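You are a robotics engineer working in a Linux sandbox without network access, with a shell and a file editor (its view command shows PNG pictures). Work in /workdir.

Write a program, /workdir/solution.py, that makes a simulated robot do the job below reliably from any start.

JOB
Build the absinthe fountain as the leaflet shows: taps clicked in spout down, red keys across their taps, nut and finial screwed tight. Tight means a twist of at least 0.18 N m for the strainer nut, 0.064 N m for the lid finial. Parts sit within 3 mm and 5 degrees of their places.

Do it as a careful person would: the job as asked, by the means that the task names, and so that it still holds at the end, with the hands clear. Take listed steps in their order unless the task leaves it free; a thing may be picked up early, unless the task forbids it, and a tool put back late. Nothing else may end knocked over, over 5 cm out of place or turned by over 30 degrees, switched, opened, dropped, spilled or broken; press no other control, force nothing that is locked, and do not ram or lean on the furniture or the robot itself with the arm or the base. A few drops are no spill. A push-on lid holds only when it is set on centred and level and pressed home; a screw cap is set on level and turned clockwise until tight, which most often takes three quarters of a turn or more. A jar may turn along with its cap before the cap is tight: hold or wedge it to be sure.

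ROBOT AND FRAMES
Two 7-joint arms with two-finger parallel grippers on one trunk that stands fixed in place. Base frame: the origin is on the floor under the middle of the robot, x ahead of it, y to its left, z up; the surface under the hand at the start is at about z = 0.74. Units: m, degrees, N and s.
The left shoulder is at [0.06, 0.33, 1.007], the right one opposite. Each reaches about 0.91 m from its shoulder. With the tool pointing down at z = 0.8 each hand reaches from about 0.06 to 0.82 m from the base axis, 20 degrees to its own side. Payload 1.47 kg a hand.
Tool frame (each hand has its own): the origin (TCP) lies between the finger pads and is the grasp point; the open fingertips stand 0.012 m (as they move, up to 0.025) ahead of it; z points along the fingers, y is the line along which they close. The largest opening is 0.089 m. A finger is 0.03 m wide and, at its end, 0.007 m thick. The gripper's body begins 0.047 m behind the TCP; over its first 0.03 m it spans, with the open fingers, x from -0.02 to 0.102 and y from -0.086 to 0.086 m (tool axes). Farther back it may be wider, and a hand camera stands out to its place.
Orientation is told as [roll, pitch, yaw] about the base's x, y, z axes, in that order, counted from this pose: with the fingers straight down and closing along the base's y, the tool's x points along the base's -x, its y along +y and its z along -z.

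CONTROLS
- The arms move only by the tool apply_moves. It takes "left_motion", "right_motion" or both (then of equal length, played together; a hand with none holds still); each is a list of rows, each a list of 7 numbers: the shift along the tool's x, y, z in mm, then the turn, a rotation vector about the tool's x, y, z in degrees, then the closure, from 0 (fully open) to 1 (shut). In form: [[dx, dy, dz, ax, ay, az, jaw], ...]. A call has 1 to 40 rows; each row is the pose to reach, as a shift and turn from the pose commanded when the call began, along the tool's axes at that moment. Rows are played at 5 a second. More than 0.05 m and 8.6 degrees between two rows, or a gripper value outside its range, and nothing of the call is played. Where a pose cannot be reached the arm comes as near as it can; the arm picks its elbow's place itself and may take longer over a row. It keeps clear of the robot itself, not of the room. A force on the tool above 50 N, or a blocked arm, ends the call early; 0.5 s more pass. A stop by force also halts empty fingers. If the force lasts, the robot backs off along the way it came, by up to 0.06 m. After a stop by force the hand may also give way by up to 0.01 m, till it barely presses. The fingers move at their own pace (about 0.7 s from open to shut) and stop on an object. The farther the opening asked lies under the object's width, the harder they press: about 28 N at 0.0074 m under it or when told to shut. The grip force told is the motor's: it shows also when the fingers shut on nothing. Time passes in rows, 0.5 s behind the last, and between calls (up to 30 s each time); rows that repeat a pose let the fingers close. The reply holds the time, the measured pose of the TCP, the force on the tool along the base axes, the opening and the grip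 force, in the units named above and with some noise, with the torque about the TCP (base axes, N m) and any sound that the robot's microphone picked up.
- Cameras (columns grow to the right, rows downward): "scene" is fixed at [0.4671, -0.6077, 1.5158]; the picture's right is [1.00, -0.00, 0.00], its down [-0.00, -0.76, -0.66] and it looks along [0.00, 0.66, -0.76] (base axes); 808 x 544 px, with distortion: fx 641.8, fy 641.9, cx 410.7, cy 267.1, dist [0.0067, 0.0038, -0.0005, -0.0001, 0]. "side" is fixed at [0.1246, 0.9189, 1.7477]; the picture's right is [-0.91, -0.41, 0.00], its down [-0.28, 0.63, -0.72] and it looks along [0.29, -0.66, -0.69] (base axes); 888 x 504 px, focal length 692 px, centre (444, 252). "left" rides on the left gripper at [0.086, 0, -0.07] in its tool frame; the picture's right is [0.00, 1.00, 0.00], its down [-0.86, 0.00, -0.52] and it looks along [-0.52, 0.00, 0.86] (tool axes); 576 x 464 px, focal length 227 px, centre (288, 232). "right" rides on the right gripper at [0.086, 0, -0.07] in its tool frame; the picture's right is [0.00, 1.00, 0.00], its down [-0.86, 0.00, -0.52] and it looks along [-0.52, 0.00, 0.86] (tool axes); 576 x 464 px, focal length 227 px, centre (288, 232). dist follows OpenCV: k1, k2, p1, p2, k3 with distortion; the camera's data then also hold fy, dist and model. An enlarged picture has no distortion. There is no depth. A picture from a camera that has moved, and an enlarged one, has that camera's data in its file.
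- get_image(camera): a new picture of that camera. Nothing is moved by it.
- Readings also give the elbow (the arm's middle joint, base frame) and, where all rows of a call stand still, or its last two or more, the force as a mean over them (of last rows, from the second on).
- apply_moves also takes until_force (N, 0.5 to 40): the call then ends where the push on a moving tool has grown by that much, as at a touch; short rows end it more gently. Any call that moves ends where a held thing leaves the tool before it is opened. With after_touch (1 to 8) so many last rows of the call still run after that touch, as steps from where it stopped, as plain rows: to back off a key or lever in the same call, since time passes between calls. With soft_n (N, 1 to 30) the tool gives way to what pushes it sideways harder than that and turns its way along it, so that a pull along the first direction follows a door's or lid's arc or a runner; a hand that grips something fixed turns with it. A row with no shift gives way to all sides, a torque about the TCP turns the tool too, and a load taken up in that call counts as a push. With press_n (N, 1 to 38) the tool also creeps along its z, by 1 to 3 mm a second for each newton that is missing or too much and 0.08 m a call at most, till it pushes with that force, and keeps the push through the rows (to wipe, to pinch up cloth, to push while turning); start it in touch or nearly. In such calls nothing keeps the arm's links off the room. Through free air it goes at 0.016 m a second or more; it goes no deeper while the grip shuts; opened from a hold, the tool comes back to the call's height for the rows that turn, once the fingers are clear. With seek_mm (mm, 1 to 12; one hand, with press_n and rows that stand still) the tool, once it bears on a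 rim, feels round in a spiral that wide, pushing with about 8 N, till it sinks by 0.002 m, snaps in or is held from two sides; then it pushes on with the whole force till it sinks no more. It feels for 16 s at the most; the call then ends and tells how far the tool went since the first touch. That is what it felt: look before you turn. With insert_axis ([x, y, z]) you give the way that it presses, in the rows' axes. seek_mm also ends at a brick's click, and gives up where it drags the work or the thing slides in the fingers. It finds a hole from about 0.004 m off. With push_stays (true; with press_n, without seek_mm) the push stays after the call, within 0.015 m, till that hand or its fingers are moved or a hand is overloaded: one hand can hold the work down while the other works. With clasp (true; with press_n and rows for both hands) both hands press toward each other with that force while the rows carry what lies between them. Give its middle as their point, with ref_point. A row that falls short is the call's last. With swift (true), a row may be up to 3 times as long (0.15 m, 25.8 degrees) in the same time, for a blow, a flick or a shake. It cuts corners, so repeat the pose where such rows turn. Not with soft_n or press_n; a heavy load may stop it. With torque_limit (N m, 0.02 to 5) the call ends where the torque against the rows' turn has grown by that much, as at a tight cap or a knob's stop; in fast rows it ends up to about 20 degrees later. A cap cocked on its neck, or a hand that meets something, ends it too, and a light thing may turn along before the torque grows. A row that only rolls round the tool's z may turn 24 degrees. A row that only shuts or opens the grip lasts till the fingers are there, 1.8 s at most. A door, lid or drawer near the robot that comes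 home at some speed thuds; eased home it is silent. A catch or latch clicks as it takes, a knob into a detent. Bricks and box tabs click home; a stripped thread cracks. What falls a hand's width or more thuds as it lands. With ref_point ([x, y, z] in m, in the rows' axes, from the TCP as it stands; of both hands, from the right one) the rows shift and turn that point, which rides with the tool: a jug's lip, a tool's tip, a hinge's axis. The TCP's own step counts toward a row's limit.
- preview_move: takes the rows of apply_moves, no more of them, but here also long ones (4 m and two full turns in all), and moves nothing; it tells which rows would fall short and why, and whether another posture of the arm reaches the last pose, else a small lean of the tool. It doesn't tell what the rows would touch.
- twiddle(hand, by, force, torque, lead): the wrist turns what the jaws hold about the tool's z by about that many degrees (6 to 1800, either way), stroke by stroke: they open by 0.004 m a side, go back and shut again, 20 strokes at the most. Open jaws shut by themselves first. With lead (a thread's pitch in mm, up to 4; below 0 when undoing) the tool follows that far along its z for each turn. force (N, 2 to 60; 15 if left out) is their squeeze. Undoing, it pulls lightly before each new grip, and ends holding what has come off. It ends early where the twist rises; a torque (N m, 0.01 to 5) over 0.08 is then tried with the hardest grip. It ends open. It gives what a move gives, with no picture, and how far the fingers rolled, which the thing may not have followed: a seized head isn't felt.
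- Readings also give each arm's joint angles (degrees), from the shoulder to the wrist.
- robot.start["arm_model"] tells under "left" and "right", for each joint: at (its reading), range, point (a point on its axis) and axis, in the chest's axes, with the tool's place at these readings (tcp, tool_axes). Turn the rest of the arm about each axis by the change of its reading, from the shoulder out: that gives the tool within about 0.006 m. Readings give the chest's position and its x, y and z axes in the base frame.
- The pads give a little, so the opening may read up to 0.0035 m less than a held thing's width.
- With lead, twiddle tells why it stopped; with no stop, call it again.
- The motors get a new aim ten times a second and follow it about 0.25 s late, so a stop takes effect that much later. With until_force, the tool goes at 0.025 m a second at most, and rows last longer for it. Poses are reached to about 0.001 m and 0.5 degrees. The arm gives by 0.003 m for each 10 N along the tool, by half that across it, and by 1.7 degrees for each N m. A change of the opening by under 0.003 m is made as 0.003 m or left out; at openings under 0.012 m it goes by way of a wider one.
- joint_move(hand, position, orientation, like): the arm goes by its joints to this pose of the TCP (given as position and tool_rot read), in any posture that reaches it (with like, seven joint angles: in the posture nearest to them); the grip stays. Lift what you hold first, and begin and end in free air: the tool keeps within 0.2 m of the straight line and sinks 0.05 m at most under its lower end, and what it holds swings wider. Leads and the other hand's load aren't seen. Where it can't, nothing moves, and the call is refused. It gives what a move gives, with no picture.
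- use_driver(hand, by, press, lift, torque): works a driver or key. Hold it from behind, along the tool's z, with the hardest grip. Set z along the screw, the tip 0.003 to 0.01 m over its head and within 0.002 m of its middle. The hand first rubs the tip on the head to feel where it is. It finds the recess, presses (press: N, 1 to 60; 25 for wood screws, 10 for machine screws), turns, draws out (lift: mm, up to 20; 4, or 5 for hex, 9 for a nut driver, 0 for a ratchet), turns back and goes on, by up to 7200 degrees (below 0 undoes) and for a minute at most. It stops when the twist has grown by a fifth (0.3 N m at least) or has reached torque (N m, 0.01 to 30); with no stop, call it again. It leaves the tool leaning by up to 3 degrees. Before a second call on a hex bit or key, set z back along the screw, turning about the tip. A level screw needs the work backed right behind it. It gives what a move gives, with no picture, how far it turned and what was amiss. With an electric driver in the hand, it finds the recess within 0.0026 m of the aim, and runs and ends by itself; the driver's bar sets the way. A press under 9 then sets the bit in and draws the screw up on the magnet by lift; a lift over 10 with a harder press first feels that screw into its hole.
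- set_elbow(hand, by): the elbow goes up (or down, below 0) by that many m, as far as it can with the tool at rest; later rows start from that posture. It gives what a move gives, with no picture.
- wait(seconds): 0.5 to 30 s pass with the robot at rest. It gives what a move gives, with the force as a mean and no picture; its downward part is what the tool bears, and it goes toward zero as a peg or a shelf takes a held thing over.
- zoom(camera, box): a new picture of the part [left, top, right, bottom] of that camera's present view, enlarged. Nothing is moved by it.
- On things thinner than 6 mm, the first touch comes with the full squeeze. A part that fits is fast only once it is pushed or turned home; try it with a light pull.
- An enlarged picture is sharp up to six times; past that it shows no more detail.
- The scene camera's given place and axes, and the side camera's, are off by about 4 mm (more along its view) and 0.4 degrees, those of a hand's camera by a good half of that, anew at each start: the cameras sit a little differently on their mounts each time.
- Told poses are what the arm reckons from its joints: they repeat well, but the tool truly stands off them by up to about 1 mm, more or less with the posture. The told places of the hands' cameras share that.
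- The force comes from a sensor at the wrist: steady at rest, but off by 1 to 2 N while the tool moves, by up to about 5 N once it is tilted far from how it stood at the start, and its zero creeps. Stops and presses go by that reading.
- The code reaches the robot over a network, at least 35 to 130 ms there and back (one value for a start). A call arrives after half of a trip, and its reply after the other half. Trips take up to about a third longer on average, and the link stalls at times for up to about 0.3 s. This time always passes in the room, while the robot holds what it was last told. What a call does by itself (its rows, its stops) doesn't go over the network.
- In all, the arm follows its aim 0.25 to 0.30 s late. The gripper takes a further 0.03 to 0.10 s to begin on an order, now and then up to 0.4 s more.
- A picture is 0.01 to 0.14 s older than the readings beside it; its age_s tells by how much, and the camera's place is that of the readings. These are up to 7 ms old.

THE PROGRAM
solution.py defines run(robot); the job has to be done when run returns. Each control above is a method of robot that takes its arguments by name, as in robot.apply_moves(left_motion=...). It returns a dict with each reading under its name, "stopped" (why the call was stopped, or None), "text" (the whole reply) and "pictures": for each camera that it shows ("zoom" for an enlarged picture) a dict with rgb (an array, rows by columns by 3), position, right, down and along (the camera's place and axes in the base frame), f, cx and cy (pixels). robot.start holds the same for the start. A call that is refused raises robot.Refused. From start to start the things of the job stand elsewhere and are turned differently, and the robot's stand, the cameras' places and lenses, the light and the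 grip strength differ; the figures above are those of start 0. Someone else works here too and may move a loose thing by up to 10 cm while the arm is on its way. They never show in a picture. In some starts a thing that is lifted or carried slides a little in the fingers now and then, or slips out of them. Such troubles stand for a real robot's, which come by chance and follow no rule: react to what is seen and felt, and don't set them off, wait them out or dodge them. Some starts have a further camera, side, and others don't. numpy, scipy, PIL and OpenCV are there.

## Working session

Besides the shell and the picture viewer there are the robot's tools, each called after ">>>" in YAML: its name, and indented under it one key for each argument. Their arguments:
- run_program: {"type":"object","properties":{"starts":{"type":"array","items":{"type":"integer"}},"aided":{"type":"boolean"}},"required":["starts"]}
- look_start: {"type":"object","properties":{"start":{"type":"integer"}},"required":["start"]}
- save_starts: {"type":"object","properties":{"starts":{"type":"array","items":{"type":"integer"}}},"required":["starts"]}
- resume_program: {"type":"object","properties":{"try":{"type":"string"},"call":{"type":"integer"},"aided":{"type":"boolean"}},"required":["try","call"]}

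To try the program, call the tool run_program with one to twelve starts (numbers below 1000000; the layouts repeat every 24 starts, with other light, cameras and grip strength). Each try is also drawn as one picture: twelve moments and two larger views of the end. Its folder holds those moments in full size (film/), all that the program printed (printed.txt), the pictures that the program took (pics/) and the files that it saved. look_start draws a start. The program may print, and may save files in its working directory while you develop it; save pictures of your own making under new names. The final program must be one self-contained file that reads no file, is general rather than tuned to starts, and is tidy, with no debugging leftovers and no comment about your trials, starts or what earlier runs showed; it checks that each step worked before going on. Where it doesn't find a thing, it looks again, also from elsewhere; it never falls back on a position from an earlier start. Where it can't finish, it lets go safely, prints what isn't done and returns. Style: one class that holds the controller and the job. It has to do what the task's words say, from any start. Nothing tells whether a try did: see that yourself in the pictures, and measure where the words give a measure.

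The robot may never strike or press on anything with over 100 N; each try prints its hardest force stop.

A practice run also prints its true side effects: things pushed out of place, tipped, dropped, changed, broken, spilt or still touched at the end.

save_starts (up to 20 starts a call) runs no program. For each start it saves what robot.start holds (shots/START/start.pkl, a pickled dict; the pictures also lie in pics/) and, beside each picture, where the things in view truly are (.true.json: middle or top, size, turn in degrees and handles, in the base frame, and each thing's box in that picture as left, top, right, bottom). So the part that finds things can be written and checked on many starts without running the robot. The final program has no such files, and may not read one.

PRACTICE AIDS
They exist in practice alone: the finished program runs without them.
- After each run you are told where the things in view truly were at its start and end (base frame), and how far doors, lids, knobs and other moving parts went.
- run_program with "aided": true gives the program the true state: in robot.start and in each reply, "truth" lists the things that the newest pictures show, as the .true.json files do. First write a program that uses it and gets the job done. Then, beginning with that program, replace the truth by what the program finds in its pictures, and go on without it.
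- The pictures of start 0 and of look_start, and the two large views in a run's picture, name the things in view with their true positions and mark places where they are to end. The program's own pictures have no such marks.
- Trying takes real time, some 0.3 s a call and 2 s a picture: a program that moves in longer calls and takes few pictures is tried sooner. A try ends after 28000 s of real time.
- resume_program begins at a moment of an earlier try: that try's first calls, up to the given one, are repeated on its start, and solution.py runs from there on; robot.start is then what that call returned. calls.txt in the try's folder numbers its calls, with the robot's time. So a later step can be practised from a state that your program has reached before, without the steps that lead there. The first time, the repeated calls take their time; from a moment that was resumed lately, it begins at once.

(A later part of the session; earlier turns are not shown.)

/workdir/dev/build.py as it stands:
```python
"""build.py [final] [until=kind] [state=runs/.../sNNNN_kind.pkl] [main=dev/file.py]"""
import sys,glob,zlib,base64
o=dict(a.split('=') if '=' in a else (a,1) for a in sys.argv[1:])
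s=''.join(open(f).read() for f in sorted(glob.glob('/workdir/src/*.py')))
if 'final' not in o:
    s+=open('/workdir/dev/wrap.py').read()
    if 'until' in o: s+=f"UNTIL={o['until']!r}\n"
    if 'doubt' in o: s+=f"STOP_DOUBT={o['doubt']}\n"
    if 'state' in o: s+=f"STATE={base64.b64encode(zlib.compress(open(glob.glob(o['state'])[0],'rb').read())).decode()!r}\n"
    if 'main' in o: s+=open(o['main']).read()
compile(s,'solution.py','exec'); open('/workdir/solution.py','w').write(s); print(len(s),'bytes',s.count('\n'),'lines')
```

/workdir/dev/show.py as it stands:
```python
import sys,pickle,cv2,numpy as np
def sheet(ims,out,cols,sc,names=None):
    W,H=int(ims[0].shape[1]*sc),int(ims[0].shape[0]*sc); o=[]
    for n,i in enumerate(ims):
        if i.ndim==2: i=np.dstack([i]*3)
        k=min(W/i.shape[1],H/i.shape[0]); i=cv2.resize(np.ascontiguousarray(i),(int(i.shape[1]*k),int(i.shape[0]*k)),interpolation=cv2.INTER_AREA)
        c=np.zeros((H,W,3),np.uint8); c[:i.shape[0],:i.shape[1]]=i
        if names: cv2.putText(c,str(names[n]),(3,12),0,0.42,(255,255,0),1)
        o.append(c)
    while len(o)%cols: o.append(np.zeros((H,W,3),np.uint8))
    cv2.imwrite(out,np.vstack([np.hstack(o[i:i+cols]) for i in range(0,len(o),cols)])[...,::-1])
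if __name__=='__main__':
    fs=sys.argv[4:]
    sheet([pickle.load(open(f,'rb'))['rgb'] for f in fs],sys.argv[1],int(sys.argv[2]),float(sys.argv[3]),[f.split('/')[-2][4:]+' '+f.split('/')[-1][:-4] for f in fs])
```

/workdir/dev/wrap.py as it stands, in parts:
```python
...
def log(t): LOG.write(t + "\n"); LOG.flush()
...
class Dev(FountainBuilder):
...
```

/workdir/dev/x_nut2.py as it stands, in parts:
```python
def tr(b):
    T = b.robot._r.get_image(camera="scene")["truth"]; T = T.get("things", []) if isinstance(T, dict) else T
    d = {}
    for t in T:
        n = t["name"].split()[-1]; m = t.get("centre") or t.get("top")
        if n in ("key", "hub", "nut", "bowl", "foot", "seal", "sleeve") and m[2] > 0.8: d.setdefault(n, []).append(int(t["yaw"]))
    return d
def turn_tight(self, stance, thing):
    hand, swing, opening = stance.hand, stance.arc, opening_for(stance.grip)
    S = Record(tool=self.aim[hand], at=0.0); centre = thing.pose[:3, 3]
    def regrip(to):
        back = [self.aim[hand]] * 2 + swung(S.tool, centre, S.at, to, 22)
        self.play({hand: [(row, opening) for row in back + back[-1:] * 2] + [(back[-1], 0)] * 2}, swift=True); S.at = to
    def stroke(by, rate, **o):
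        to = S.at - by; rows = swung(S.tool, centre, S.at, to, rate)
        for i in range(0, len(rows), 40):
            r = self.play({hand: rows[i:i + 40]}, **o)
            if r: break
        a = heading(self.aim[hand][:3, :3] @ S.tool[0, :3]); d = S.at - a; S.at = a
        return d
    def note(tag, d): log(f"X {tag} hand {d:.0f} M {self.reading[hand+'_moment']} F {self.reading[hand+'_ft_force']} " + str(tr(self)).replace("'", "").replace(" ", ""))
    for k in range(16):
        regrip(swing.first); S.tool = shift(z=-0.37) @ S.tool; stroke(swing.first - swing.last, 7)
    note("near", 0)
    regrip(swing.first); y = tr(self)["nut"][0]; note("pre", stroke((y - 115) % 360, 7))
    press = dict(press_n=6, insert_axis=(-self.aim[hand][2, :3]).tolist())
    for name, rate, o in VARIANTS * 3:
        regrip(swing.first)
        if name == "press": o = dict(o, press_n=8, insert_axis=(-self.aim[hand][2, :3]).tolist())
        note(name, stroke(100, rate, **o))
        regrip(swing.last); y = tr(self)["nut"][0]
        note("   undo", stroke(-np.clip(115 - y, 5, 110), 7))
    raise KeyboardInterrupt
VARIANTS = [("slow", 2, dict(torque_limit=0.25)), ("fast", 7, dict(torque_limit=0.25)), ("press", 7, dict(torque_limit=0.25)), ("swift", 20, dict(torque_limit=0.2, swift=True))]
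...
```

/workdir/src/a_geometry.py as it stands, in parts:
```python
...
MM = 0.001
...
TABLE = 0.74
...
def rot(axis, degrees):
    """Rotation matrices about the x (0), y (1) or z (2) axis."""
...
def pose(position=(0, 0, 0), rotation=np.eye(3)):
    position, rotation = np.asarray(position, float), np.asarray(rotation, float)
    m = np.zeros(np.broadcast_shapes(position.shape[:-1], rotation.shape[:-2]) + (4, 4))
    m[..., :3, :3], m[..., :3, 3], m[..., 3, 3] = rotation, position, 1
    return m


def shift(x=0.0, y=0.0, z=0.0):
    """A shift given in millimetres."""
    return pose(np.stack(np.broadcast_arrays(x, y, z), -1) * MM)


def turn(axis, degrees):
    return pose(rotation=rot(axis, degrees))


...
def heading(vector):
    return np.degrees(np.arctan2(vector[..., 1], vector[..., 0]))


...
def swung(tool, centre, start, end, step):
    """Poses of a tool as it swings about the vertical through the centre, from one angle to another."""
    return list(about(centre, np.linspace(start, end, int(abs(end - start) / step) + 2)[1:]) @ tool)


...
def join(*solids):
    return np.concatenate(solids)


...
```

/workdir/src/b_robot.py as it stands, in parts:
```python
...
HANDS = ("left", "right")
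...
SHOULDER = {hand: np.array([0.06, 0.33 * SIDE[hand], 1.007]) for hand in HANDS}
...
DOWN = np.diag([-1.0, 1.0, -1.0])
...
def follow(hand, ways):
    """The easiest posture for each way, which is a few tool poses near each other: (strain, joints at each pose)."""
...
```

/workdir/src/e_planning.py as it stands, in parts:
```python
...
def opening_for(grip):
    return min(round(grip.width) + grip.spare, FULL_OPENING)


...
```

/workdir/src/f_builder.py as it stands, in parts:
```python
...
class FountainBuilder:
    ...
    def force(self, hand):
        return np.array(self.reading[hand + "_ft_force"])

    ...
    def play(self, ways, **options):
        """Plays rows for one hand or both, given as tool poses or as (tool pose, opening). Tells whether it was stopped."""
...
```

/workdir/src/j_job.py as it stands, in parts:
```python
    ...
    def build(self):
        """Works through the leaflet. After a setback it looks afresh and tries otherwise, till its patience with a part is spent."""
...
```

```bash
cd /workdir && tail -6 runs/029_start0/printed.txt | cut -c1-190; echo; cut -c1-150 runs/030_start0/printed.txt; cat dev/e23.py | cut -c1-160 | head -24
```

```text
444.9 r z=0.9952 e=[ 0.2 -0.2  1.2] a=[0.  0.1 0.1] F=[1.4, -1.3, -0.1] M=[0.01, -0.05, 0.0] w=0.0261 
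451.9 r z=0.9950 e=[ 0.4 -0.5  1.4] a=[0.  0.  0.1] F=[1.8, -1.7, -0.2] M=[0.08, -0.01, 0.02] w=0.0252 
458.8 r z=0.9936 e=[ 0.6 -0.4  0.4] a=[-0.   0.2  0.2] F=[1.2, -1.8, -0.3] M=[0.04, -0.04, -0.01] w=0.0261 
465.7 r z=0.9944 e=[ 0.3 -0.4  1.6] a=[0.1 0.3 0.1] F=[1.0, -2.1, -0.1] M=[0.27, -0.04, 0.01] w=0.0255 
472.2 r z=0.9942 e=[ 0.7 -1.7  1.8] a=[ 0.  -0.  21.6] F=[0.0, 1.1, 0.1] M=[-0.05, -0.07, -0.17] w=0.0255 stopped in row 14 (right hand): the torque grew by the amount asked; the commanded p
strokes 21

473.4 r z=0.9943 e=[0. 0. 0.] a=[0. 0. 0.] F=[-0.2, 0.2, -0.2] M=[-0.02, -0.04, -0.02] w=0.0365 
475.7 r z=0.9947 e=[-0.3 -0.2  0.4] a=[-0.1  0.2  0.3] F=[-0.2, 0.1, -0.4] M=[0.01, -0.02, -0.03] w=0.0365 
477.1 r z=0.9949 e=[-0.5 -0.1  0.6] a=[-0.1  0.3  0.4] F=[-1.4, 0.3, 0.4] M=[-0.03, 0.02, 0.01] w=0.0261 
478.1 r z=0.9949 e=[-0.5 -0.2  0.6] a=[-0.1  0.3  0.7] F=[-0.3, 0.3, -0.2] M=[-0.01, 0.0, 0.13] w=0.0261 
479.2 r z=0.9949 e=[-0.5 -0.2  0.6] a=[-0.1  0.3  0.7] F=[0.0, 0.1, 0.0] M=[-0.03, -0.04, 0.16] w=0.0261 
480.3 r z=0.9948 e=[-0.5 -0.2  0.5] a=[-0.1  0.3  0.4] F=[0.1, 0.1, -0.2] M=[-0.03, -0.04, 0.16] w=0.0261 
481.3 r z=0.9948 e=[-0.5 -0.1  0.5] a=[-0.1  0.3  0.7] F=[0.1, 0.2, -0.2] M=[-0.05, -0.04, 0.17] w=0.0261 
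482.4 r z=0.9948 e=[-0.5 -0.2  0.5] a=[-0.1  0.3  0.5] F=[0.1, 0.2, 0.1] M=[0.01, 0.02, 0.17] w=0.0261 
483.4 r z=0.9949 e=[-0.3 -0.3  0.6] a=[-0.1  0.3  0.8] F=[0.2, -0.1, -0.1] M=[-0.02, -0.02, 0.19] w=0.0261 
484.5 r z=0.9949 e=[-0.3 -0.2  0.6] a=[-0.1  0.2  0.6] F=[0.5, -0.2, -0.1] M=[0.02, -0.01, 0.25] w=0.0261 
485.6 r z=0.9949 e=[-0.2 -0.   0.6] a=[-0.1  0.2  0.7] F=[0.4, 0.4, 0.0] M=[-0.02, -0.07, 0.25] w=0.0261 
486.6 r z=0.9948 e=[-0.2  0.3  0.5] a=[-0.1  0.1  0.8] F=[0.7, 0.8, 0.0] M=[0.0, -0.04, 0.19] w=0.0255 
487.7 r z=0.9947 e=[0.  0.5 0.4] a=[0.1 0.1 0.8] F=[1.2, 2.2, 0.1] M=[-0.03, -0.07, 0.26] w=0.0255 
488.8 r z=0.9947 e=[-0.   0.2  0.4] a=[0.  0.1 0.8] F=[-0.4, 0.3, 0.3] M=[-0.04, -0.07, 0.27] w=0.0252 
490.0 r z=0.9946 e=[-0.1  0.2  0.3] a=[0.  0.1 0.3] F=[-0.3, 0.2, -0.2] M=[-0.01, -0.05, -0.03] w=0.0365 
491.4 r z=1.0845 e=[-0.4  0.1  0.2] a=[0.  0.1 0.3] F=[-0.4, 0.2, 0.0] M=[-0.02, -0.04, -0.03] w=0.0365 
492.8 r z=1.1004 e=[-1.2 -0.5  0.4] a=[ 0.1 -0.4  0.1] F=[-0.5, -0.3, 0.2] M=[0.03, -0.07, 0.0] w=0.0365 
494.3 l z=1.1002 e=[ 0.1 -0.1  0.1] a=[ 0.1  0.  -0.1] F=[-0.5, -0.5, -0.2] M=[0.07, -0.07, 0.0] w=0.0447 
497.3 l z=0.8709 e=[ 0.1 -0.8  0.2] a=[0.1 0.1 0.1] F=[-0.5, -0.5, -0.6] M=[0.04, -0.08, 0.02] w=0.0447 
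498.8 l z=0.7911 e=[-0.3  0.   0.4] a=[0.1 0.2 0.1] F=[-0.6, -0.8, -0.6] M=[0.11, -0.08, 0.03] w=0.0447 
500.2 l z=0.7913 e=[-0.2  0.   0.6] a=[0.2 0.2 0.1] F=[-1.7, -0.8, 2.1] M=[-0.01, -0.13, -0.01] w=0.022 
503.0 l z=1.0706 e=[ 0.1  0.  -0.1] a=[0.1 0.3 0.1] F=[-0.4, -1.0, -2.2] M=[0.15, -0.09, 0.03] w=0.022 
505.5 l z=1.0698 e=[-0.3 -0.2 -0.9] a=[ 0.1 -0.2  0.1] F=[-0.4, -0.7, -2.1] M=[0.09, -0.06, 0.03] w=0.022 
509.5 l z=1.0474 e=[ 0.  -0.4  6.7] a=[ 0.2 -0.2  0.1] F=[-0.4, -0.7, -0.4] M=[0.14, -0.08, 0.03] w=0.022 stopped in row 15 (left hand): the force on 
[ 2.5667198e-05 -4.0000000e-04  2.5667346e-01]
511.0 l z=1.0473 e=[-0.1 -0.1 -0.2] a=[0. 0. 0.] F=[-0.4, -0.6, -0.6] M=[0.09, -0.06, 0.03] w=0.0452 
512.2 l z=1.0970 e=[-0.1 -0.1 -0.5] a=[-0.2  0.2 -0. ] F=[-0.4, -0.6, -0.8] M=[0.09, -0.07, 0.03] w=0.0452 
def run(robot):
    x=Y(robot,{'left':0.66,'right':1}); F=np.array([0.6075,0.039,0.74]); h='right'; x.sl=400
    Q=Qy(-146,20); off=at(UP*(0.068-0.008),Q,0.012); G=pose(F+off,Q)
    x.go(h,sh(G,UP*0.2),hold=1)
    x.go(h,sh(G,UP*0.175),step=0.002,until_force=3)
    z=x.tool(h)[2,3]-G[2,3]; G=sh(G,UP*z); print(z)
    arc=lambda a,b,s,j:[(spin(G,F,t),j) for t in np.linspace(a,b,int(math.ceil(abs(b-a)/s))+1)[1:]]
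    x.play(h,arc(0,50,8,1),say=False); G=sh(G,-UP*0.0007)
    for i in range(22):
        r=x.play(h,arc(50,-50,7,1),torque_limit=0.08)
        if r['stopped']: break
        G=sh(G,-UP*0.0015*100/360); o=1-0.036/0.0887
        x.play(h,[(x.aim[h],o)]*2+arc(-50,50,24,o)+[(spin(G,F,50),o)]*2+[(spin(G,F,50),1)]*2,say=False,swift=True)
    print('strokes',i)
```

```bash
cd /workdir && python3 - <<'EOF'
s=open('dev/x_nut2.py').read()
i=s.index("    press = dict("); j=s.index("    raise KeyboardInterrupt")
s=s[:i]+'''    def P(n): return dict(press_n=n, insert_axis=(-self.aim[hand][2, :3]).tolist(), push_stays=True) if n else {}
    def brief(tag):
        t = tr(self); log(f"X {tag} at {S.at:.0f} nut {t['nut'][0]} foot {t.get('foot')} Mz {self.reading[hand+'_moment'][2]} F {self.reading[hand+'_ft_force']} hub {t['hub']} bowl {t['bowl']} keys {t.get('key')}".replace(", ", ","))
    for n, rate in ((8, 4), (0, 4), (3, 7), (8, 7)):
        regrip(swing.first)
        if n: self.play({hand: [self.aim[hand]] * 5}, **P(n))
        stroke(50, rate, **P(n)); brief(f"press{n}")
        for k in range(5): stroke(10, rate, **P(n)); brief(f"press{n}")
        regrip(swing.last); self.play({hand: [self.aim[hand]] * 5}, **P(10))
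        stroke(-10, 4, **P(10)); brief("   undo"); stroke(-30, 4, **P(10)); brief("   undo")
        regrip(swing.last); y = tr(self)["nut"][0]; stroke(-np.clip(115 - y, 5, 110), 7, **P(10)); brief("   undo")
'''+s[j:]
open('dev/x_nut3.py','w').write(s)
EOF
python3 dev/build.py doubt=0.5 state=runs/043_start8/s1258_nut.pkl main=dev/x_nut3.py
```

```text
177026 bytes 2212 lines
```

>>> resume_program:
  try: "043_start8"
  call: 1258
  aided: true

```text
start 8: the program ran to its end; ended at 2832 s after 152 calls; force stops 0; side effects: af nut is still touched; picture: runs/047_start8/film.png
truly, at the start (base frame, m): stem sleeve middle [0.637, -0.027, 0.79], turned -6.0 degrees; tap hub middle [0.635, -0.116, 0.755], turned 0.0 degrees; tap key middle [0.525, -0.083, 0.756], turned 171.0 degrees; tap key middle [0.693, -0.236, 0.756], turned -102.0 degrees; tap key middle [0.68, -0.191, 0.756], turned -71.0 degrees; tap key middle [0.496, 0.086, 0.756], turned 32.0 degrees; bowl seal middle [0.879, -0.082, 0.744], turned -26.0 degrees; fountain bowl middle [0.684, 0.292, 0.782], turned -163.0 degrees; fountain lid middle [0.546, 0.247, 0.765], turned 94.0 degrees; drip tap middle [0.414, 0.322, 0.761], turned -91.0 degrees; drip tap middle [0.413, 0.27, 0.761], turned -91.0 degrees; drip tap middle [0.412, 0.218, 0.761], turned -91.0 degrees; drip tap middle [0.411, 0.166, 0.761], turned -91.0 degrees; strainer nut middle [0.742, 0.045, 0.752], turned -99.0 degrees; lid finial middle [0.707, -0.096, 0.751], turned 118.0 degrees; tap holder middle [0.418, 0.244, 0.748], turned -91.0 degrees
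truly, at the end (base frame, m): stem sleeve middle [0.619, 0.097, 0.831], turned -6.0 degrees; tap hub middle [0.618, 0.097, 0.896], turned 7.0 degrees; tap key middle [0.797, 0.229, 0.748], turned 128.0 degrees; tap key middle [0.406, 0.081, 0.747], turned -74.0 degrees; tap key middle [0.626, 0.026, 0.907], turned 28.0 degrees; bowl seal middle [0.617, 0.096, 0.915], turned -5.0 degrees; fountain bowl middle [0.616, 0.097, 0.961], turned -152.0 degrees; fountain lid middle [0.545, 0.251, 0.765], turned 98.0 degrees; drip tap middle [0.532, 0.161, 0.749], turned 176.0 degrees; drip tap middle [0.611, 0.156, 0.889], turned -173.0 degrees; drip tap middle [0.625, 0.038, 0.89], turned 7.0 degrees; drip tap middle [0.677, 0.104, 0.89], turned 97.0 degrees; strainer nut middle [0.617, 0.097, 0.958], turned 116.0 degrees; lid finial middle [0.707, -0.096, 0.751], turned 118.0 degrees; fountain foot middle [0.618, 0.097, 0.838], turned -85.0 degrees; key holder middle [0.42, -0.045, 0.748], turned -90.0 degrees
calls 1367 real 619 cpu 14
```

```bash
cd /workdir && grep "^X\|Error\|SETBACK\|heard" runs/047_start8/log.txt | cut -c1-140
```

```text
X near hand 0 M [-0.01, 0.11, 0.04] F [4.0, -1.9, -0.3] {sleeve:[-11],hub:[0],key:[4,3,91],seal:[-17],bowl:[-168],nut:[179],foot:[-90]}
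X pre hand 64 M [-0.01, 0.13, 0.05] F [3.7, -2.1, -0.1] {sleeve:[-11],hub:[0],key:[4,3,91],seal:[-17],bowl:[-168],nut:[115],foot:[-90]}
X press8 at 20 nut 65 foot [-90] Mz 0.05 F [-3.7,0.6,7.8] hub [0] bowl [-168] keys [4,3,91]
X press8 at 10 nut 55 foot [-90] Mz 0.05 F [-6.8,2.4,8.3] hub [0] bowl [-168] keys [4,3,91]
X press8 at -0 nut 45 foot [-90] Mz 0.05 F [-6.7,3.5,7.8] hub [0] bowl [-168] keys [4,3,91]
#1318 2737.2 apply [(3,[1.0,-0.1,-0.6,-1.7,0.1,9.8,1.0])] {'press_n': 8,'insert_axis': [-0.17192910027940955,-0.0,0.9851093261547739],'push_
X press8 at -10 nut 39 foot [-95] Mz 0.31 F [-3.3,3.2,6.7] hub [-10] bowl [-177] keys [3]
X press8 at -19 nut 34 foot [-95] Mz 0.33 F [0.8,3.0,7.2] hub [-10] bowl [-177] keys [3]
X press8 at -29 nut 25 foot [-95] Mz 0.33 F [4.8,2.6,7.2] hub [-10] bowl [-177] keys [3]
X    undo at -39 nut 41 foot [-92] Mz 0.04 F [9.1,1.2,8.0] hub [-6] bowl [-174] keys [5]
X    undo at -10 nut 71 foot [-91] Mz 0.0 F [9.1,3.7,8.6] hub [-5] bowl [-173] keys [6]
X    undo at 6 nut 115 foot [-91] Mz -0.04 F [9.0,4.1,10.1] hub [-5] bowl [-173] keys [6]
X press0 at 20 nut 86 foot [-90] Mz 0.13 F [-4.3,7.4,3.2] hub [0] bowl [-165] keys [11]
X press0 at 10 nut 76 foot [-90] Mz 0.12 F [-2.6,8.1,2.3] hub [0] bowl [-165] keys [11]
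X press0 at -0 nut 66 foot [-90] Mz 0.13 F [-1.5,8.9,1.6] hub [0] bowl [-165] keys [11]
X press0 at -10 nut 56 foot [-90] Mz 0.16 F [-1.3,8.5,1.8] hub [0] bowl [-165] keys [11]
X press0 at -20 nut 46 foot [-90] Mz 0.21 F [-1.0,7.8,1.7] hub [0] bowl [-165] keys [11]
X press0 at -30 nut 37 foot [-94] Mz 0.18 F [2.4,8.0,1.9] hub [-4] bowl [-170] keys [7]
X    undo at -40 nut 47 foot [-89] Mz 0.01 F [6.3,6.4,7.4] hub [0] bowl [-165] keys [11]
X    undo at -10 nut 77 foot [-87] Mz 0.03 F [4.4,8.5,10.4] hub [3] bowl [-163] keys [14]
X    undo at 4 nut 116 foot [-87] Mz -0.1 F [8.6,5.8,11.2] hub [3] bowl [-163] keys [14]
X press3 at 20 nut 134 foot [-86] Mz 0.09 F [-4.6,4.8,1.9] hub [6] bowl [-155] keys [17]
X press3 at 10 nut 124 foot [-85] Mz 0.07 F [-3.9,4.6,-2.6] hub [7] bowl [-154] keys [18]
X press3 at -0 nut 114 foot [-85] Mz 0.07 F [-3.2,4.2,-5.0] hub [7] bowl [-154] keys [18]
X press3 at -10 nut 104 foot [-86] Mz 0.08 F [-2.4,4.7,-4.9] hub [6] bowl [-155] keys [17]
X press3 at -20 nut 94 foot [-86] Mz 0.07 F [-1.4,4.8,-5.3] hub [5] bowl [-156] keys [16]
X press3 at -30 nut 84 foot [-87] Mz 0.07 F [-2.2,4.3,-5.7] hub [4] bowl [-157] keys [15]
X    undo at -41 nut 84 foot [-87] Mz -0.07 F [8.0,-4.1,10.1] hub [4] bowl [-157] keys [21]
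X    undo at -10 nut 114 foot [-87] Mz -0.05 F [9.4,-1.8,11.0] hub [5] bowl [-157] keys [21]
X    undo at -45 nut 130 foot [-87] Mz -0.01 F [8.2,0.2,4.5] hub [5] bowl [-157] keys [20]
X press8 at 20 nut 145 foot [-87] Mz 0.1 F [-5.5,6.3,8.3] hub [5] bowl [-154] keys [21]
X press8 at 10 nut 135 foot [-86] Mz 0.07 F [-4.5,6.1,4.8] hub [6] bowl [-153] keys [22]
X press8 at 0 nut 125 foot [-85] Mz 0.08 F [-4.0,6.2,4.6] hub [7] bowl [-152] keys [22]
X press8 at -10 nut 114 foot [-85] Mz 0.06 F [-2.8,6.9,5.0] hub [7] bowl [-152] keys [22]
X press8 at -20 nut 104 foot [-85] Mz 0.07 F [-3.3,7.0,4.8] hub [6] bowl [-153] keys [22]
X press8 at -30 nut 94 foot [-85] Mz 0.06 F [-3.5,7.0,5.0] hub [6] bowl [-153] keys [22]
X    undo at -40 nut 74 foot [-85] Mz -0.06 F [7.2,-1.8,7.1] hub [6] bowl [-153] keys [28]
X    undo at -10 nut 104 foot [-85] Mz -0.05 F [9.2,-0.8,10.7] hub [7] bowl [-152] keys [29]
X    undo at -45 nut 116 foot [-85] Mz -0.02 F [7.3,-1.0,3.2] hub [7] bowl [-152] keys [28]
```

```bash
cd /workdir && cat > dev/q1.py <<'EOF'
exec(open('/workdir/dev/lib.py').read())
for x,y in ((.62,.09),(.62,-.06),(.685,-.065),(.685,.09),(.67,0.015)):
  for z in (0.253,0.315):
    out=[]
    for hand in HANDS:
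      for lean in (0,10):
        yaws=np.arange(0,360,15)
        base=pose((x,y,TABLE+z),rot(2,heading(np.array([x,y,0])-SHOULDER[hand]))@rot(1,-lean)@DOWN)
        tools=base@turn(2,yaws)
        st,j=follow(hand,tools[:,None])
        out.append(f"{hand[0]}{lean}: ok {np.isfinite(st).sum()} min {st.min():.1f}")
    print(x,y,z,' | '.join(out))
EOF
OMP_NUM_THREADS=1 python3 dev/q1.py; sed -n '/^def inverse/,/^def follow/p' src/b_robot.py | head -60; grep -n "JOINT_LOW\b" src/b_robot.py | head -2
```

```text
0.62 0.09 0.253 l0: ok 24 min 0.2 | l10: ok 24 min 0.1 | r0: ok 0 min inf | r10: ok 24 min 0.5
0.62 0.09 0.315 l0: ok 24 min 0.2 | l10: ok 24 min 0.1 | r0: ok 0 min inf | r10: ok 0 min inf
0.62 -0.06 0.253 l0: ok 0 min inf | l10: ok 24 min 0.3 | r0: ok 24 min 0.2 | r10: ok 24 min 0.1
0.62 -0.06 0.315 l0: ok 0 min inf | l10: ok 24 min 0.6 | r0: ok 24 min 0.4 | r10: ok 24 min 0.1
0.685 -0.065 0.253 l0: ok 0 min inf | l10: ok 0 min inf | r0: ok 0 min inf | r10: ok 24 min 0.3
0.685 -0.065 0.315 l0: ok 0 min inf | l10: ok 0 min inf | r0: ok 0 min inf | r10: ok 24 min 0.5
0.685 0.09 0.253 l0: ok 24 min 1.0 | l10: ok 24 min 0.2 | r0: ok 0 min inf | r10: ok 0 min inf
0.685 0.09 0.315 l0: ok 0 min inf | l10: ok 24 min 0.4 | r0: ok 0 min inf | r10: ok 0 min inf
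0.67 0.015 0.253 l0: ok 0 min inf | l10: ok 24 min 0.3 | r0: ok 0 min inf | r10: ok 24 min 0.5
0.67 0.015 0.315 l0: ok 0 min inf | l10: ok 24 min 0.8 | r0: ok 0 min inf | r10: ok 0 min inf
def inverse(hand, tools):
    """Postures that reach the tool poses, two for each value tried for the last joint: (strain, joints)."""
    q7 = np.arange(-165.0, 165.1, 7.5)
    d = np.einsum("nji,nj->ni", tools[:, :3, :3], tools[:, :3, 3] - SHOULDER[hand])
    d6 = np.einsum("kij,nj->nki", rot(2, q7 + 180), d) - WRIST
    a, b = np.linalg.norm(UPPER_ARM), np.linalg.norm(FOREARM)
    bend = ((d6 ** 2).sum(-1) - a * a - b * b) / (2 * a * b)
    n, k = np.nonzero(np.abs(bend) < 1)
    d6 = d6[n, k]
    q4 = np.degrees(np.arccos(bend[n, k]) + np.arctan2(*UPPER_ARM[::2]) - np.arctan2(*FOREARM[::2]))
    d4 = rot(1, -q4) @ UPPER_ARM + FOREARM
    ratio = d4[:, 2] / np.hypot(d6[:, 0], d6[:, 2])
    keep = np.tile(np.nonzero(np.abs(ratio) < 1)[0], 2)
    sign = np.repeat([1.0, -1.0], len(keep) // 2)
    strain, joints = np.full((len(tools), 2 * len(q7)), np.inf), np.zeros((len(tools), 2 * len(q7), 7))
    n, slot, q7, q4, d4, d6 = n[keep], 2 * k[keep] + (sign < 0), q7[k[keep]], q4[keep], d4[keep], d6[keep]
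    q6 = wrap(np.degrees(sign * np.arccos(ratio[keep]) - np.arctan2(d6[:, 0], d6[:, 2])))
    q5 = wrap(180 - heading(np.einsum("nij,nj->ni", rot(1, q6), d6)))
    r = tools[n, :3, :3] @ rot(2, -q7 - 180) @ rot(1, -q6) @ rot(2, -q5) @ rot(1, -q4)
    q1 = heading(r[:, :, 2])
    q2 = np.degrees(np.arccos(np.clip(r[:, 2, 2], -1, 1)))
    q3 = np.degrees(np.arctan2(r[:, 2, 1], -r[:, 2, 0]))
    back = np.abs(q3) > 90
    q = np.stack([wrap(q1 + 180 * back), np.where(back, -q2, q2), wrap(q3 + 180 * back), q4, q5, q6, q7], 1)
    spare = np.minimum(q - JOINT_LOW, JOINT_HIGH - q)
    effort = 3 * (0.3 - (r @ UPPER_ARM)[:, 2]) + np.abs(q5) / 150 + np.abs(q[:, 2]) / 300
    effort += (np.maximum(30 - spare, 0) ** 2).sum(1) / 900
    strain[n, slot], joints[n, slot] = np.where((spare > 0).all(1), effort, np.inf), q * mirror(hand)
    return strain, joints


def follow(hand, ways):
12:JOINT_LOW = np.array([-165.0, -105, -165, 38, -165, -80, -168])
58:    spare = np.minimum(q - JOINT_LOW, JOINT_HIGH - q)
```

```bash
cd /workdir && python3 - <<'EOF'
s=open('dev/x_nut2.py').read()
i=s.index("def turn_tight")
s=s[:i]+'''def turn_tight(self, stance, thing):
    hand, swing, opening = stance.hand, stance.arc, opening_for(stance.grip)
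    S = Record(tool=self.aim[hand], at=0.0, centre=thing.pose[:3, 3].copy(), zero=np.array([0, 0.3, -0.5]), sum=np.zeros(3))
    def ease():
        d = 0.15 * MM * (self.force(hand) - S.zero); S.tool = pose(d) @ S.tool; S.centre = S.centre + d; S.sum = S.sum + d / MM
    def regrip(to):
        back = [self.aim[hand]] * 2 + swung(S.tool, S.centre, S.at, to, 22)
        self.play({hand: [(row, opening) for row in back + back[-1:] * 2] + [(back[-1], 0)] * 2}, swift=True); S.at = to; ease()
    def stroke(by, rate, **o):
        to = S.at - by; rows = swung(S.tool, S.centre, S.at, to, rate)
        self.play({hand: rows}, **o); S.at = to; ease()
    def brief(tag):
        t = tr(self); log(f"X {tag} at {S.at:.0f} nut {t['nut'][0]} foot {t.get('foot')} M {self.reading[hand+'_moment']} F {self.reading[hand+'_ft_force']} hub {t['hub']} bowl {t['bowl']} keys {t.get('key')} {np.round(S.sum,1)}".replace(", ", ",")); return t['nut'][0]
    for k in range(16):
        regrip(swing.first); S.tool = shift(z=-0.37) @ S.tool; stroke(swing.first - swing.last, 7)
        if k % 5 == 0: brief("run")
    regrip(swing.first); y = tr(self)["nut"][0]; stroke((y - 100) % 360, 7)
    for goal, piece in ((42, 8), (42, 20), (38, 8), (0, 8)):
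        regrip(swing.first); stroke(15, 5); stroke(15, 5); y = brief("go")
        while y > goal and S.at - piece >= swing.last: stroke(min(piece, y - goal + 1), 4); y = brief("   ")
        if not goal: break
        regrip(swing.last); stroke(-20, 4); y = brief("undo"); stroke(-np.clip(100 - y, 5, 90), 7)
    raise KeyboardInterrupt
Dev.turn_tight = turn_tight
def main(b): b.build()
'''
open('dev/x_nut4.py','w').write(s)
EOF
python3 dev/build.py doubt=0.5 state=runs/043_start8/s1258_nut.pkl main=dev/x_nut4.py
```

```text
176463 bytes 2204 lines
```

>>> resume_program:
  try: "043_start8"
  call: 1258
  aided: true

```text
start 8: the program ran to its end; ended at 2813 s after 143 calls; force stops 0; side effects: af nut is still touched; picture: runs/048_start8/film.png
truly, at the start (base frame, m): stem sleeve middle [0.637, -0.027, 0.79], turned -6.0 degrees; tap hub middle [0.635, -0.116, 0.755], turned 0.0 degrees; tap key middle [0.525, -0.083, 0.756], turned 171.0 degrees; tap key middle [0.693, -0.236, 0.756], turned -102.0 degrees; tap key middle [0.68, -0.191, 0.756], turned -71.0 degrees; tap key middle [0.496, 0.086, 0.756], turned 32.0 degrees; bowl seal middle [0.879, -0.082, 0.744], turned -26.0 degrees; fountain bowl middle [0.684, 0.292, 0.782], turned -163.0 degrees; fountain lid middle [0.546, 0.247, 0.765], turned 94.0 degrees; drip tap middle [0.414, 0.322, 0.761], turned -91.0 degrees; drip tap middle [0.413, 0.27, 0.761], turned -91.0 degrees; drip tap middle [0.412, 0.218, 0.761], turned -91.0 degrees; drip tap middle [0.411, 0.166, 0.761], turned -91.0 degrees; strainer nut middle [0.742, 0.045, 0.752], turned -99.0 degrees; lid finial middle [0.707, -0.096, 0.751], turned 118.0 degrees; tap holder middle [0.418, 0.244, 0.748],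 turned -91.0 degrees
truly, at the end (base frame, m): stem sleeve middle [0.622, 0.088, 0.83], turned -16.0 degrees; tap hub middle [0.621, 0.087, 0.895], turned -5.0 degrees; tap key middle [0.467, 0.216, 0.752], turned -122.0 degrees; tap key middle [0.406, 0.081, 0.747], turned -74.0 degrees; tap key middle [0.672, -0.122, 0.747], turned -70.0 degrees; tap key middle [0.536, 0.16, 0.747], turned 90.0 degrees; bowl seal middle [0.622, 0.087, 0.914], turned -24.0 degrees; fountain bowl middle [0.622, 0.087, 0.961], turned -176.0 degrees; fountain lid middle [0.546, 0.247, 0.765], turned 94.0 degrees; drip tap middle [0.517, 0.041, 0.749], turned 72.0 degrees; drip tap middle [0.627, 0.146, 0.889], turned 175.0 degrees; drip tap middle [0.616, 0.028, 0.889], turned -5.0 degrees; drip tap middle [0.68, 0.082, 0.889], turned 85.0 degrees; strainer nut middle [0.622, 0.087, 0.957], turned 51.0 degrees; lid finial middle [0.707, -0.096, 0.751], turned 118.0 degrees; fountain foot middle [0.622, 0.087, 0.837], turned -95.0 degrees
calls 1361 real 581 cpu 15
```

```bash
cd /workdir && grep "^X\|Error\|SETBACK" runs/048_start8/log.txt | cut -c1-140; grep -c heard runs/048_start8/log.txt
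```

```text
X run at -50 nut -179 foot [-90] M [-0.01,0.06,0.05] F [1.7,2.7,-0.2] hub [0] bowl [-168] keys [4,3,91] [-0.   0.4  0.2]
X run at -50 nut -59 foot [-90] M [-0.04,0.04,0.05] F [0.6,0.6,-0.6] hub [0] bowl [-168] keys [4,3,91] [0.2 0.1 0.6]
X run at -50 nut 61 foot [-90] M [-0.04,0.05,0.01] F [0.2,0.5,-0.3] hub [0] bowl [-168] keys [4,3,91] [0.7 0.  1. ]
X run at -50 nut 179 foot [-90] M [0.0,0.07,0.01] F [0.1,-0.1,-0.4] hub [0] bowl [-168] keys [4,3,91] [ 0.7 -0.2  1.5]
X go at 40 nut 73 foot [-90] M [0.09,0.03,0.07] F [1.3,0.2,-0.4] hub [0] bowl [-168] keys [4,4,91] [0.8 0.  1.6]
X     at 32 nut 73 foot [-91] M [0.12,0.12,0.05] F [1.4,-0.7,-0.2] hub [-1] bowl [-167] keys [-1,2,106] [ 1.  -0.1  1.6]
X     at 24 nut 65 foot [-91] M [-0.09,0.09,0.04] F [0.2,0.6,-0.5] hub [-1] bowl [-168] keys [-1,2,106] [ 1.  -0.1  1.6]
X     at 16 nut 58 foot [-91] M [-0.01,0.02,0.13] F [0.3,-0.3,-3.2] hub [-1] bowl [-168] keys [-1,2,106] [ 1.  -0.2  1.2]
X     at 8 nut 61 foot [-93] M [-0.11,-0.08,0.04] F [4.9,-3.7,-0.4] hub [-5] bowl [-171] keys [10,-11,108] [ 1.8 -0.8  1.2]
X     at 0 nut 53 foot [-94] M [-0.09,-0.16,0.17] F [3.6,-3.4,-0.5] hub [-5] bowl [-171] keys [10,-11,108] [ 2.3 -1.3  1.2]
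X     at -8 nut 45 foot [-94] M [0.05,0.04,0.23] F [1.4,-2.5,-0.7] hub [-5] bowl [-171] keys [10,-11,107] [ 2.5 -1.7  1.2]
X     at -12 nut 41 foot [-94] M [-0.03,0.13,0.31] F [1.2,-2.2,-0.5] hub [-6] bowl [-172] keys [10,-11,107] [ 2.7 -2.1  1.2]
X undo at -30 nut 65 foot [-94] M [-0.05,0.04,0.03] F [-0.6,0.0,1.4] hub [-6] bowl [-172] keys [4,-11,108] [ 2.4 -2.1  1.5]
X go at 40 nut 70 foot [-94] M [0.04,0.04,0.08] F [0.3,-0.2,-0.7] hub [-6] bowl [-172] keys [4,-11,108] [ 2.8 -2.3  1.8]
X     at 20 nut 59 foot [-95] M [-0.03,0.06,0.02] F [2.6,-0.7,-0.8] hub [-6] bowl [-173] keys [5,-20,102] [ 3.2 -2.5  1.8]
X     at 2 nut 42 foot [-95] M [-0.08,0.07,0.14] F [0.6,0.2,1.8] hub [-6] bowl [-173] keys [4,-18,102] [ 3.2 -2.5  2.1]
X undo at -30 nut 62 foot [-95] M [-0.09,0.11,-0.06] F [0.9,0.4,-0.8] hub [-6] bowl [-173] keys [5,-18,102] [ 3.  -2.4  2.2]
X go at 40 nut 69 foot [-95] M [0.03,0.04,0.06] F [0.9,-0.3,-0.7] hub [-6] bowl [-172] keys [5,-18,102] [ 2.9 -2.4  2.2]
X     at 32 nut 62 foot [-95] M [0.06,0.01,0.1] F [-0.1,-0.3,-0.7] hub [-6] bowl [-173] keys [5,-18,102] [ 2.9 -2.5  2.2]
X     at 24 nut 54 foot [-95] M [-0.07,0.02,0.11] F [0.3,0.3,-0.6] hub [-6] bowl [-173] keys [5,-18,102] [ 2.9 -2.5  2.2]
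X     at 16 nut 68 foot [-95] M [-0.24,0.02,0.05] F [-0.6,0.5,0.9] hub [-7] bowl [-173] keys [8,95] [ 2.8 -2.5  2.4]
X     at 8 nut 61 foot [-95] M [-0.04,0.02,0.06] F [0.1,0.0,1.4] hub [-7] bowl [-173] keys [8,95] [ 2.8 -2.5  2.7]
X     at 0 nut 53 foot [-95] M [0.0,0.01,0.12] F [0.2,-0.1,0.0] hub [-7] bowl [-173] keys [8,95] [ 2.9 -2.6  2.7]
X     at -8 nut 48 foot [-96] M [0.01,0.03,0.23] F [3.0,-1.3,-0.5] hub [-7] bowl [-174] keys [8,95] [ 3.3 -2.8  2.7]
X     at -16 nut 40 foot [-96] M [-0.05,0.02,0.32] F [-0.5,-2.0,-0.2] hub [-7] bowl [-174] keys [8,95] [ 3.2 -3.2  2.8]
X     at -19 nut 37 foot [-96] M [-0.03,0.03,0.33] F [-0.5,-0.9,-0.5] hub [-7] bowl [-174] keys [8,94] [ 3.2 -3.4  2.8]
X undo at -30 nut 57 foot [-96] M [-0.03,0.07,-0.03] F [0.9,0.0,-0.4] hub [-7] bowl [-174] keys [8,95] [ 3.1 -3.4  2.7]
X go at 40 nut 70 foot [-96] M [0.05,0.07,0.06] F [1.2,0.0,-0.5] hub [-7] bowl [-174] keys [8,95] [ 3.2 -2.8  3.1]
X     at 32 nut 62 foot [-96] M [-0.01,0.05,0.07] F [0.7,0.3,-0.8] hub [-7] bowl [-174] keys [8,95] [ 3.3 -2.8  3.1]
X     at 24 nut 54 foot [-96] M [0.03,0.08,0.16] F [0.0,0.0,-0.8] hub [-7] bowl [-174] keys [8,94] [ 3.3 -2.9  3. ]
X     at 16 nut 52 foot [-93] M [0.01,-0.01,0.19] F [-3.2,0.6,-0.6] hub [2] bowl [-171] keys None [ 2.8 -2.8  3. ]
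X     at 8 nut 68 foot [-94] M [0.08,0.08,0.05] F [-3.4,1.2,0.4] hub [0] bowl [-173] keys None [ 2.3 -2.7  3.2]
X     at 0 nut 61 foot [-94] M [0.08,0.03,0.04] F [-2.9,0.9,0.2] hub [0] bowl [-173] keys None [ 1.9 -2.6  3.3]
X     at -8 nut 53 foot [-94] M [0.01,0.09,0.14] F [-0.1,-0.2,-0.7] hub [0] bowl [-173] keys None [ 1.8 -2.7  3.2]
X     at -16 nut 54 foot [-95] M [0.01,0.06,0.16] F [0.5,-0.4,-0.1] hub [-1] bowl [-172] keys None [ 1.9 -2.8  3.3]
X     at -24 nut 69 foot [-95] M [-0.09,0.07,0.04] F [-0.2,0.7,0.9] hub [-2] bowl [-173] keys None [ 1.9 -2.7  3.5]
X     at -32 nut 62 foot [-95] M [0.16,-0.11,0.06] F [-1.3,0.0,1.7] hub [-5] bowl [-175] keys None [ 1.7 -2.8  3.8]
X     at -40 nut 54 foot [-95] M [-0.01,0.07,0.11] F [0.4,-0.5,0.2] hub [-5] bowl [-175] keys None [ 1.8 -2.9  3.9]
X     at -48 nut 51 foot [-95] M [0.02,-0.05,0.14] F [-3.5,2.9,1.2] hub [-5] bowl [-176] keys None [ 1.2 -2.5  4.2]
3
```

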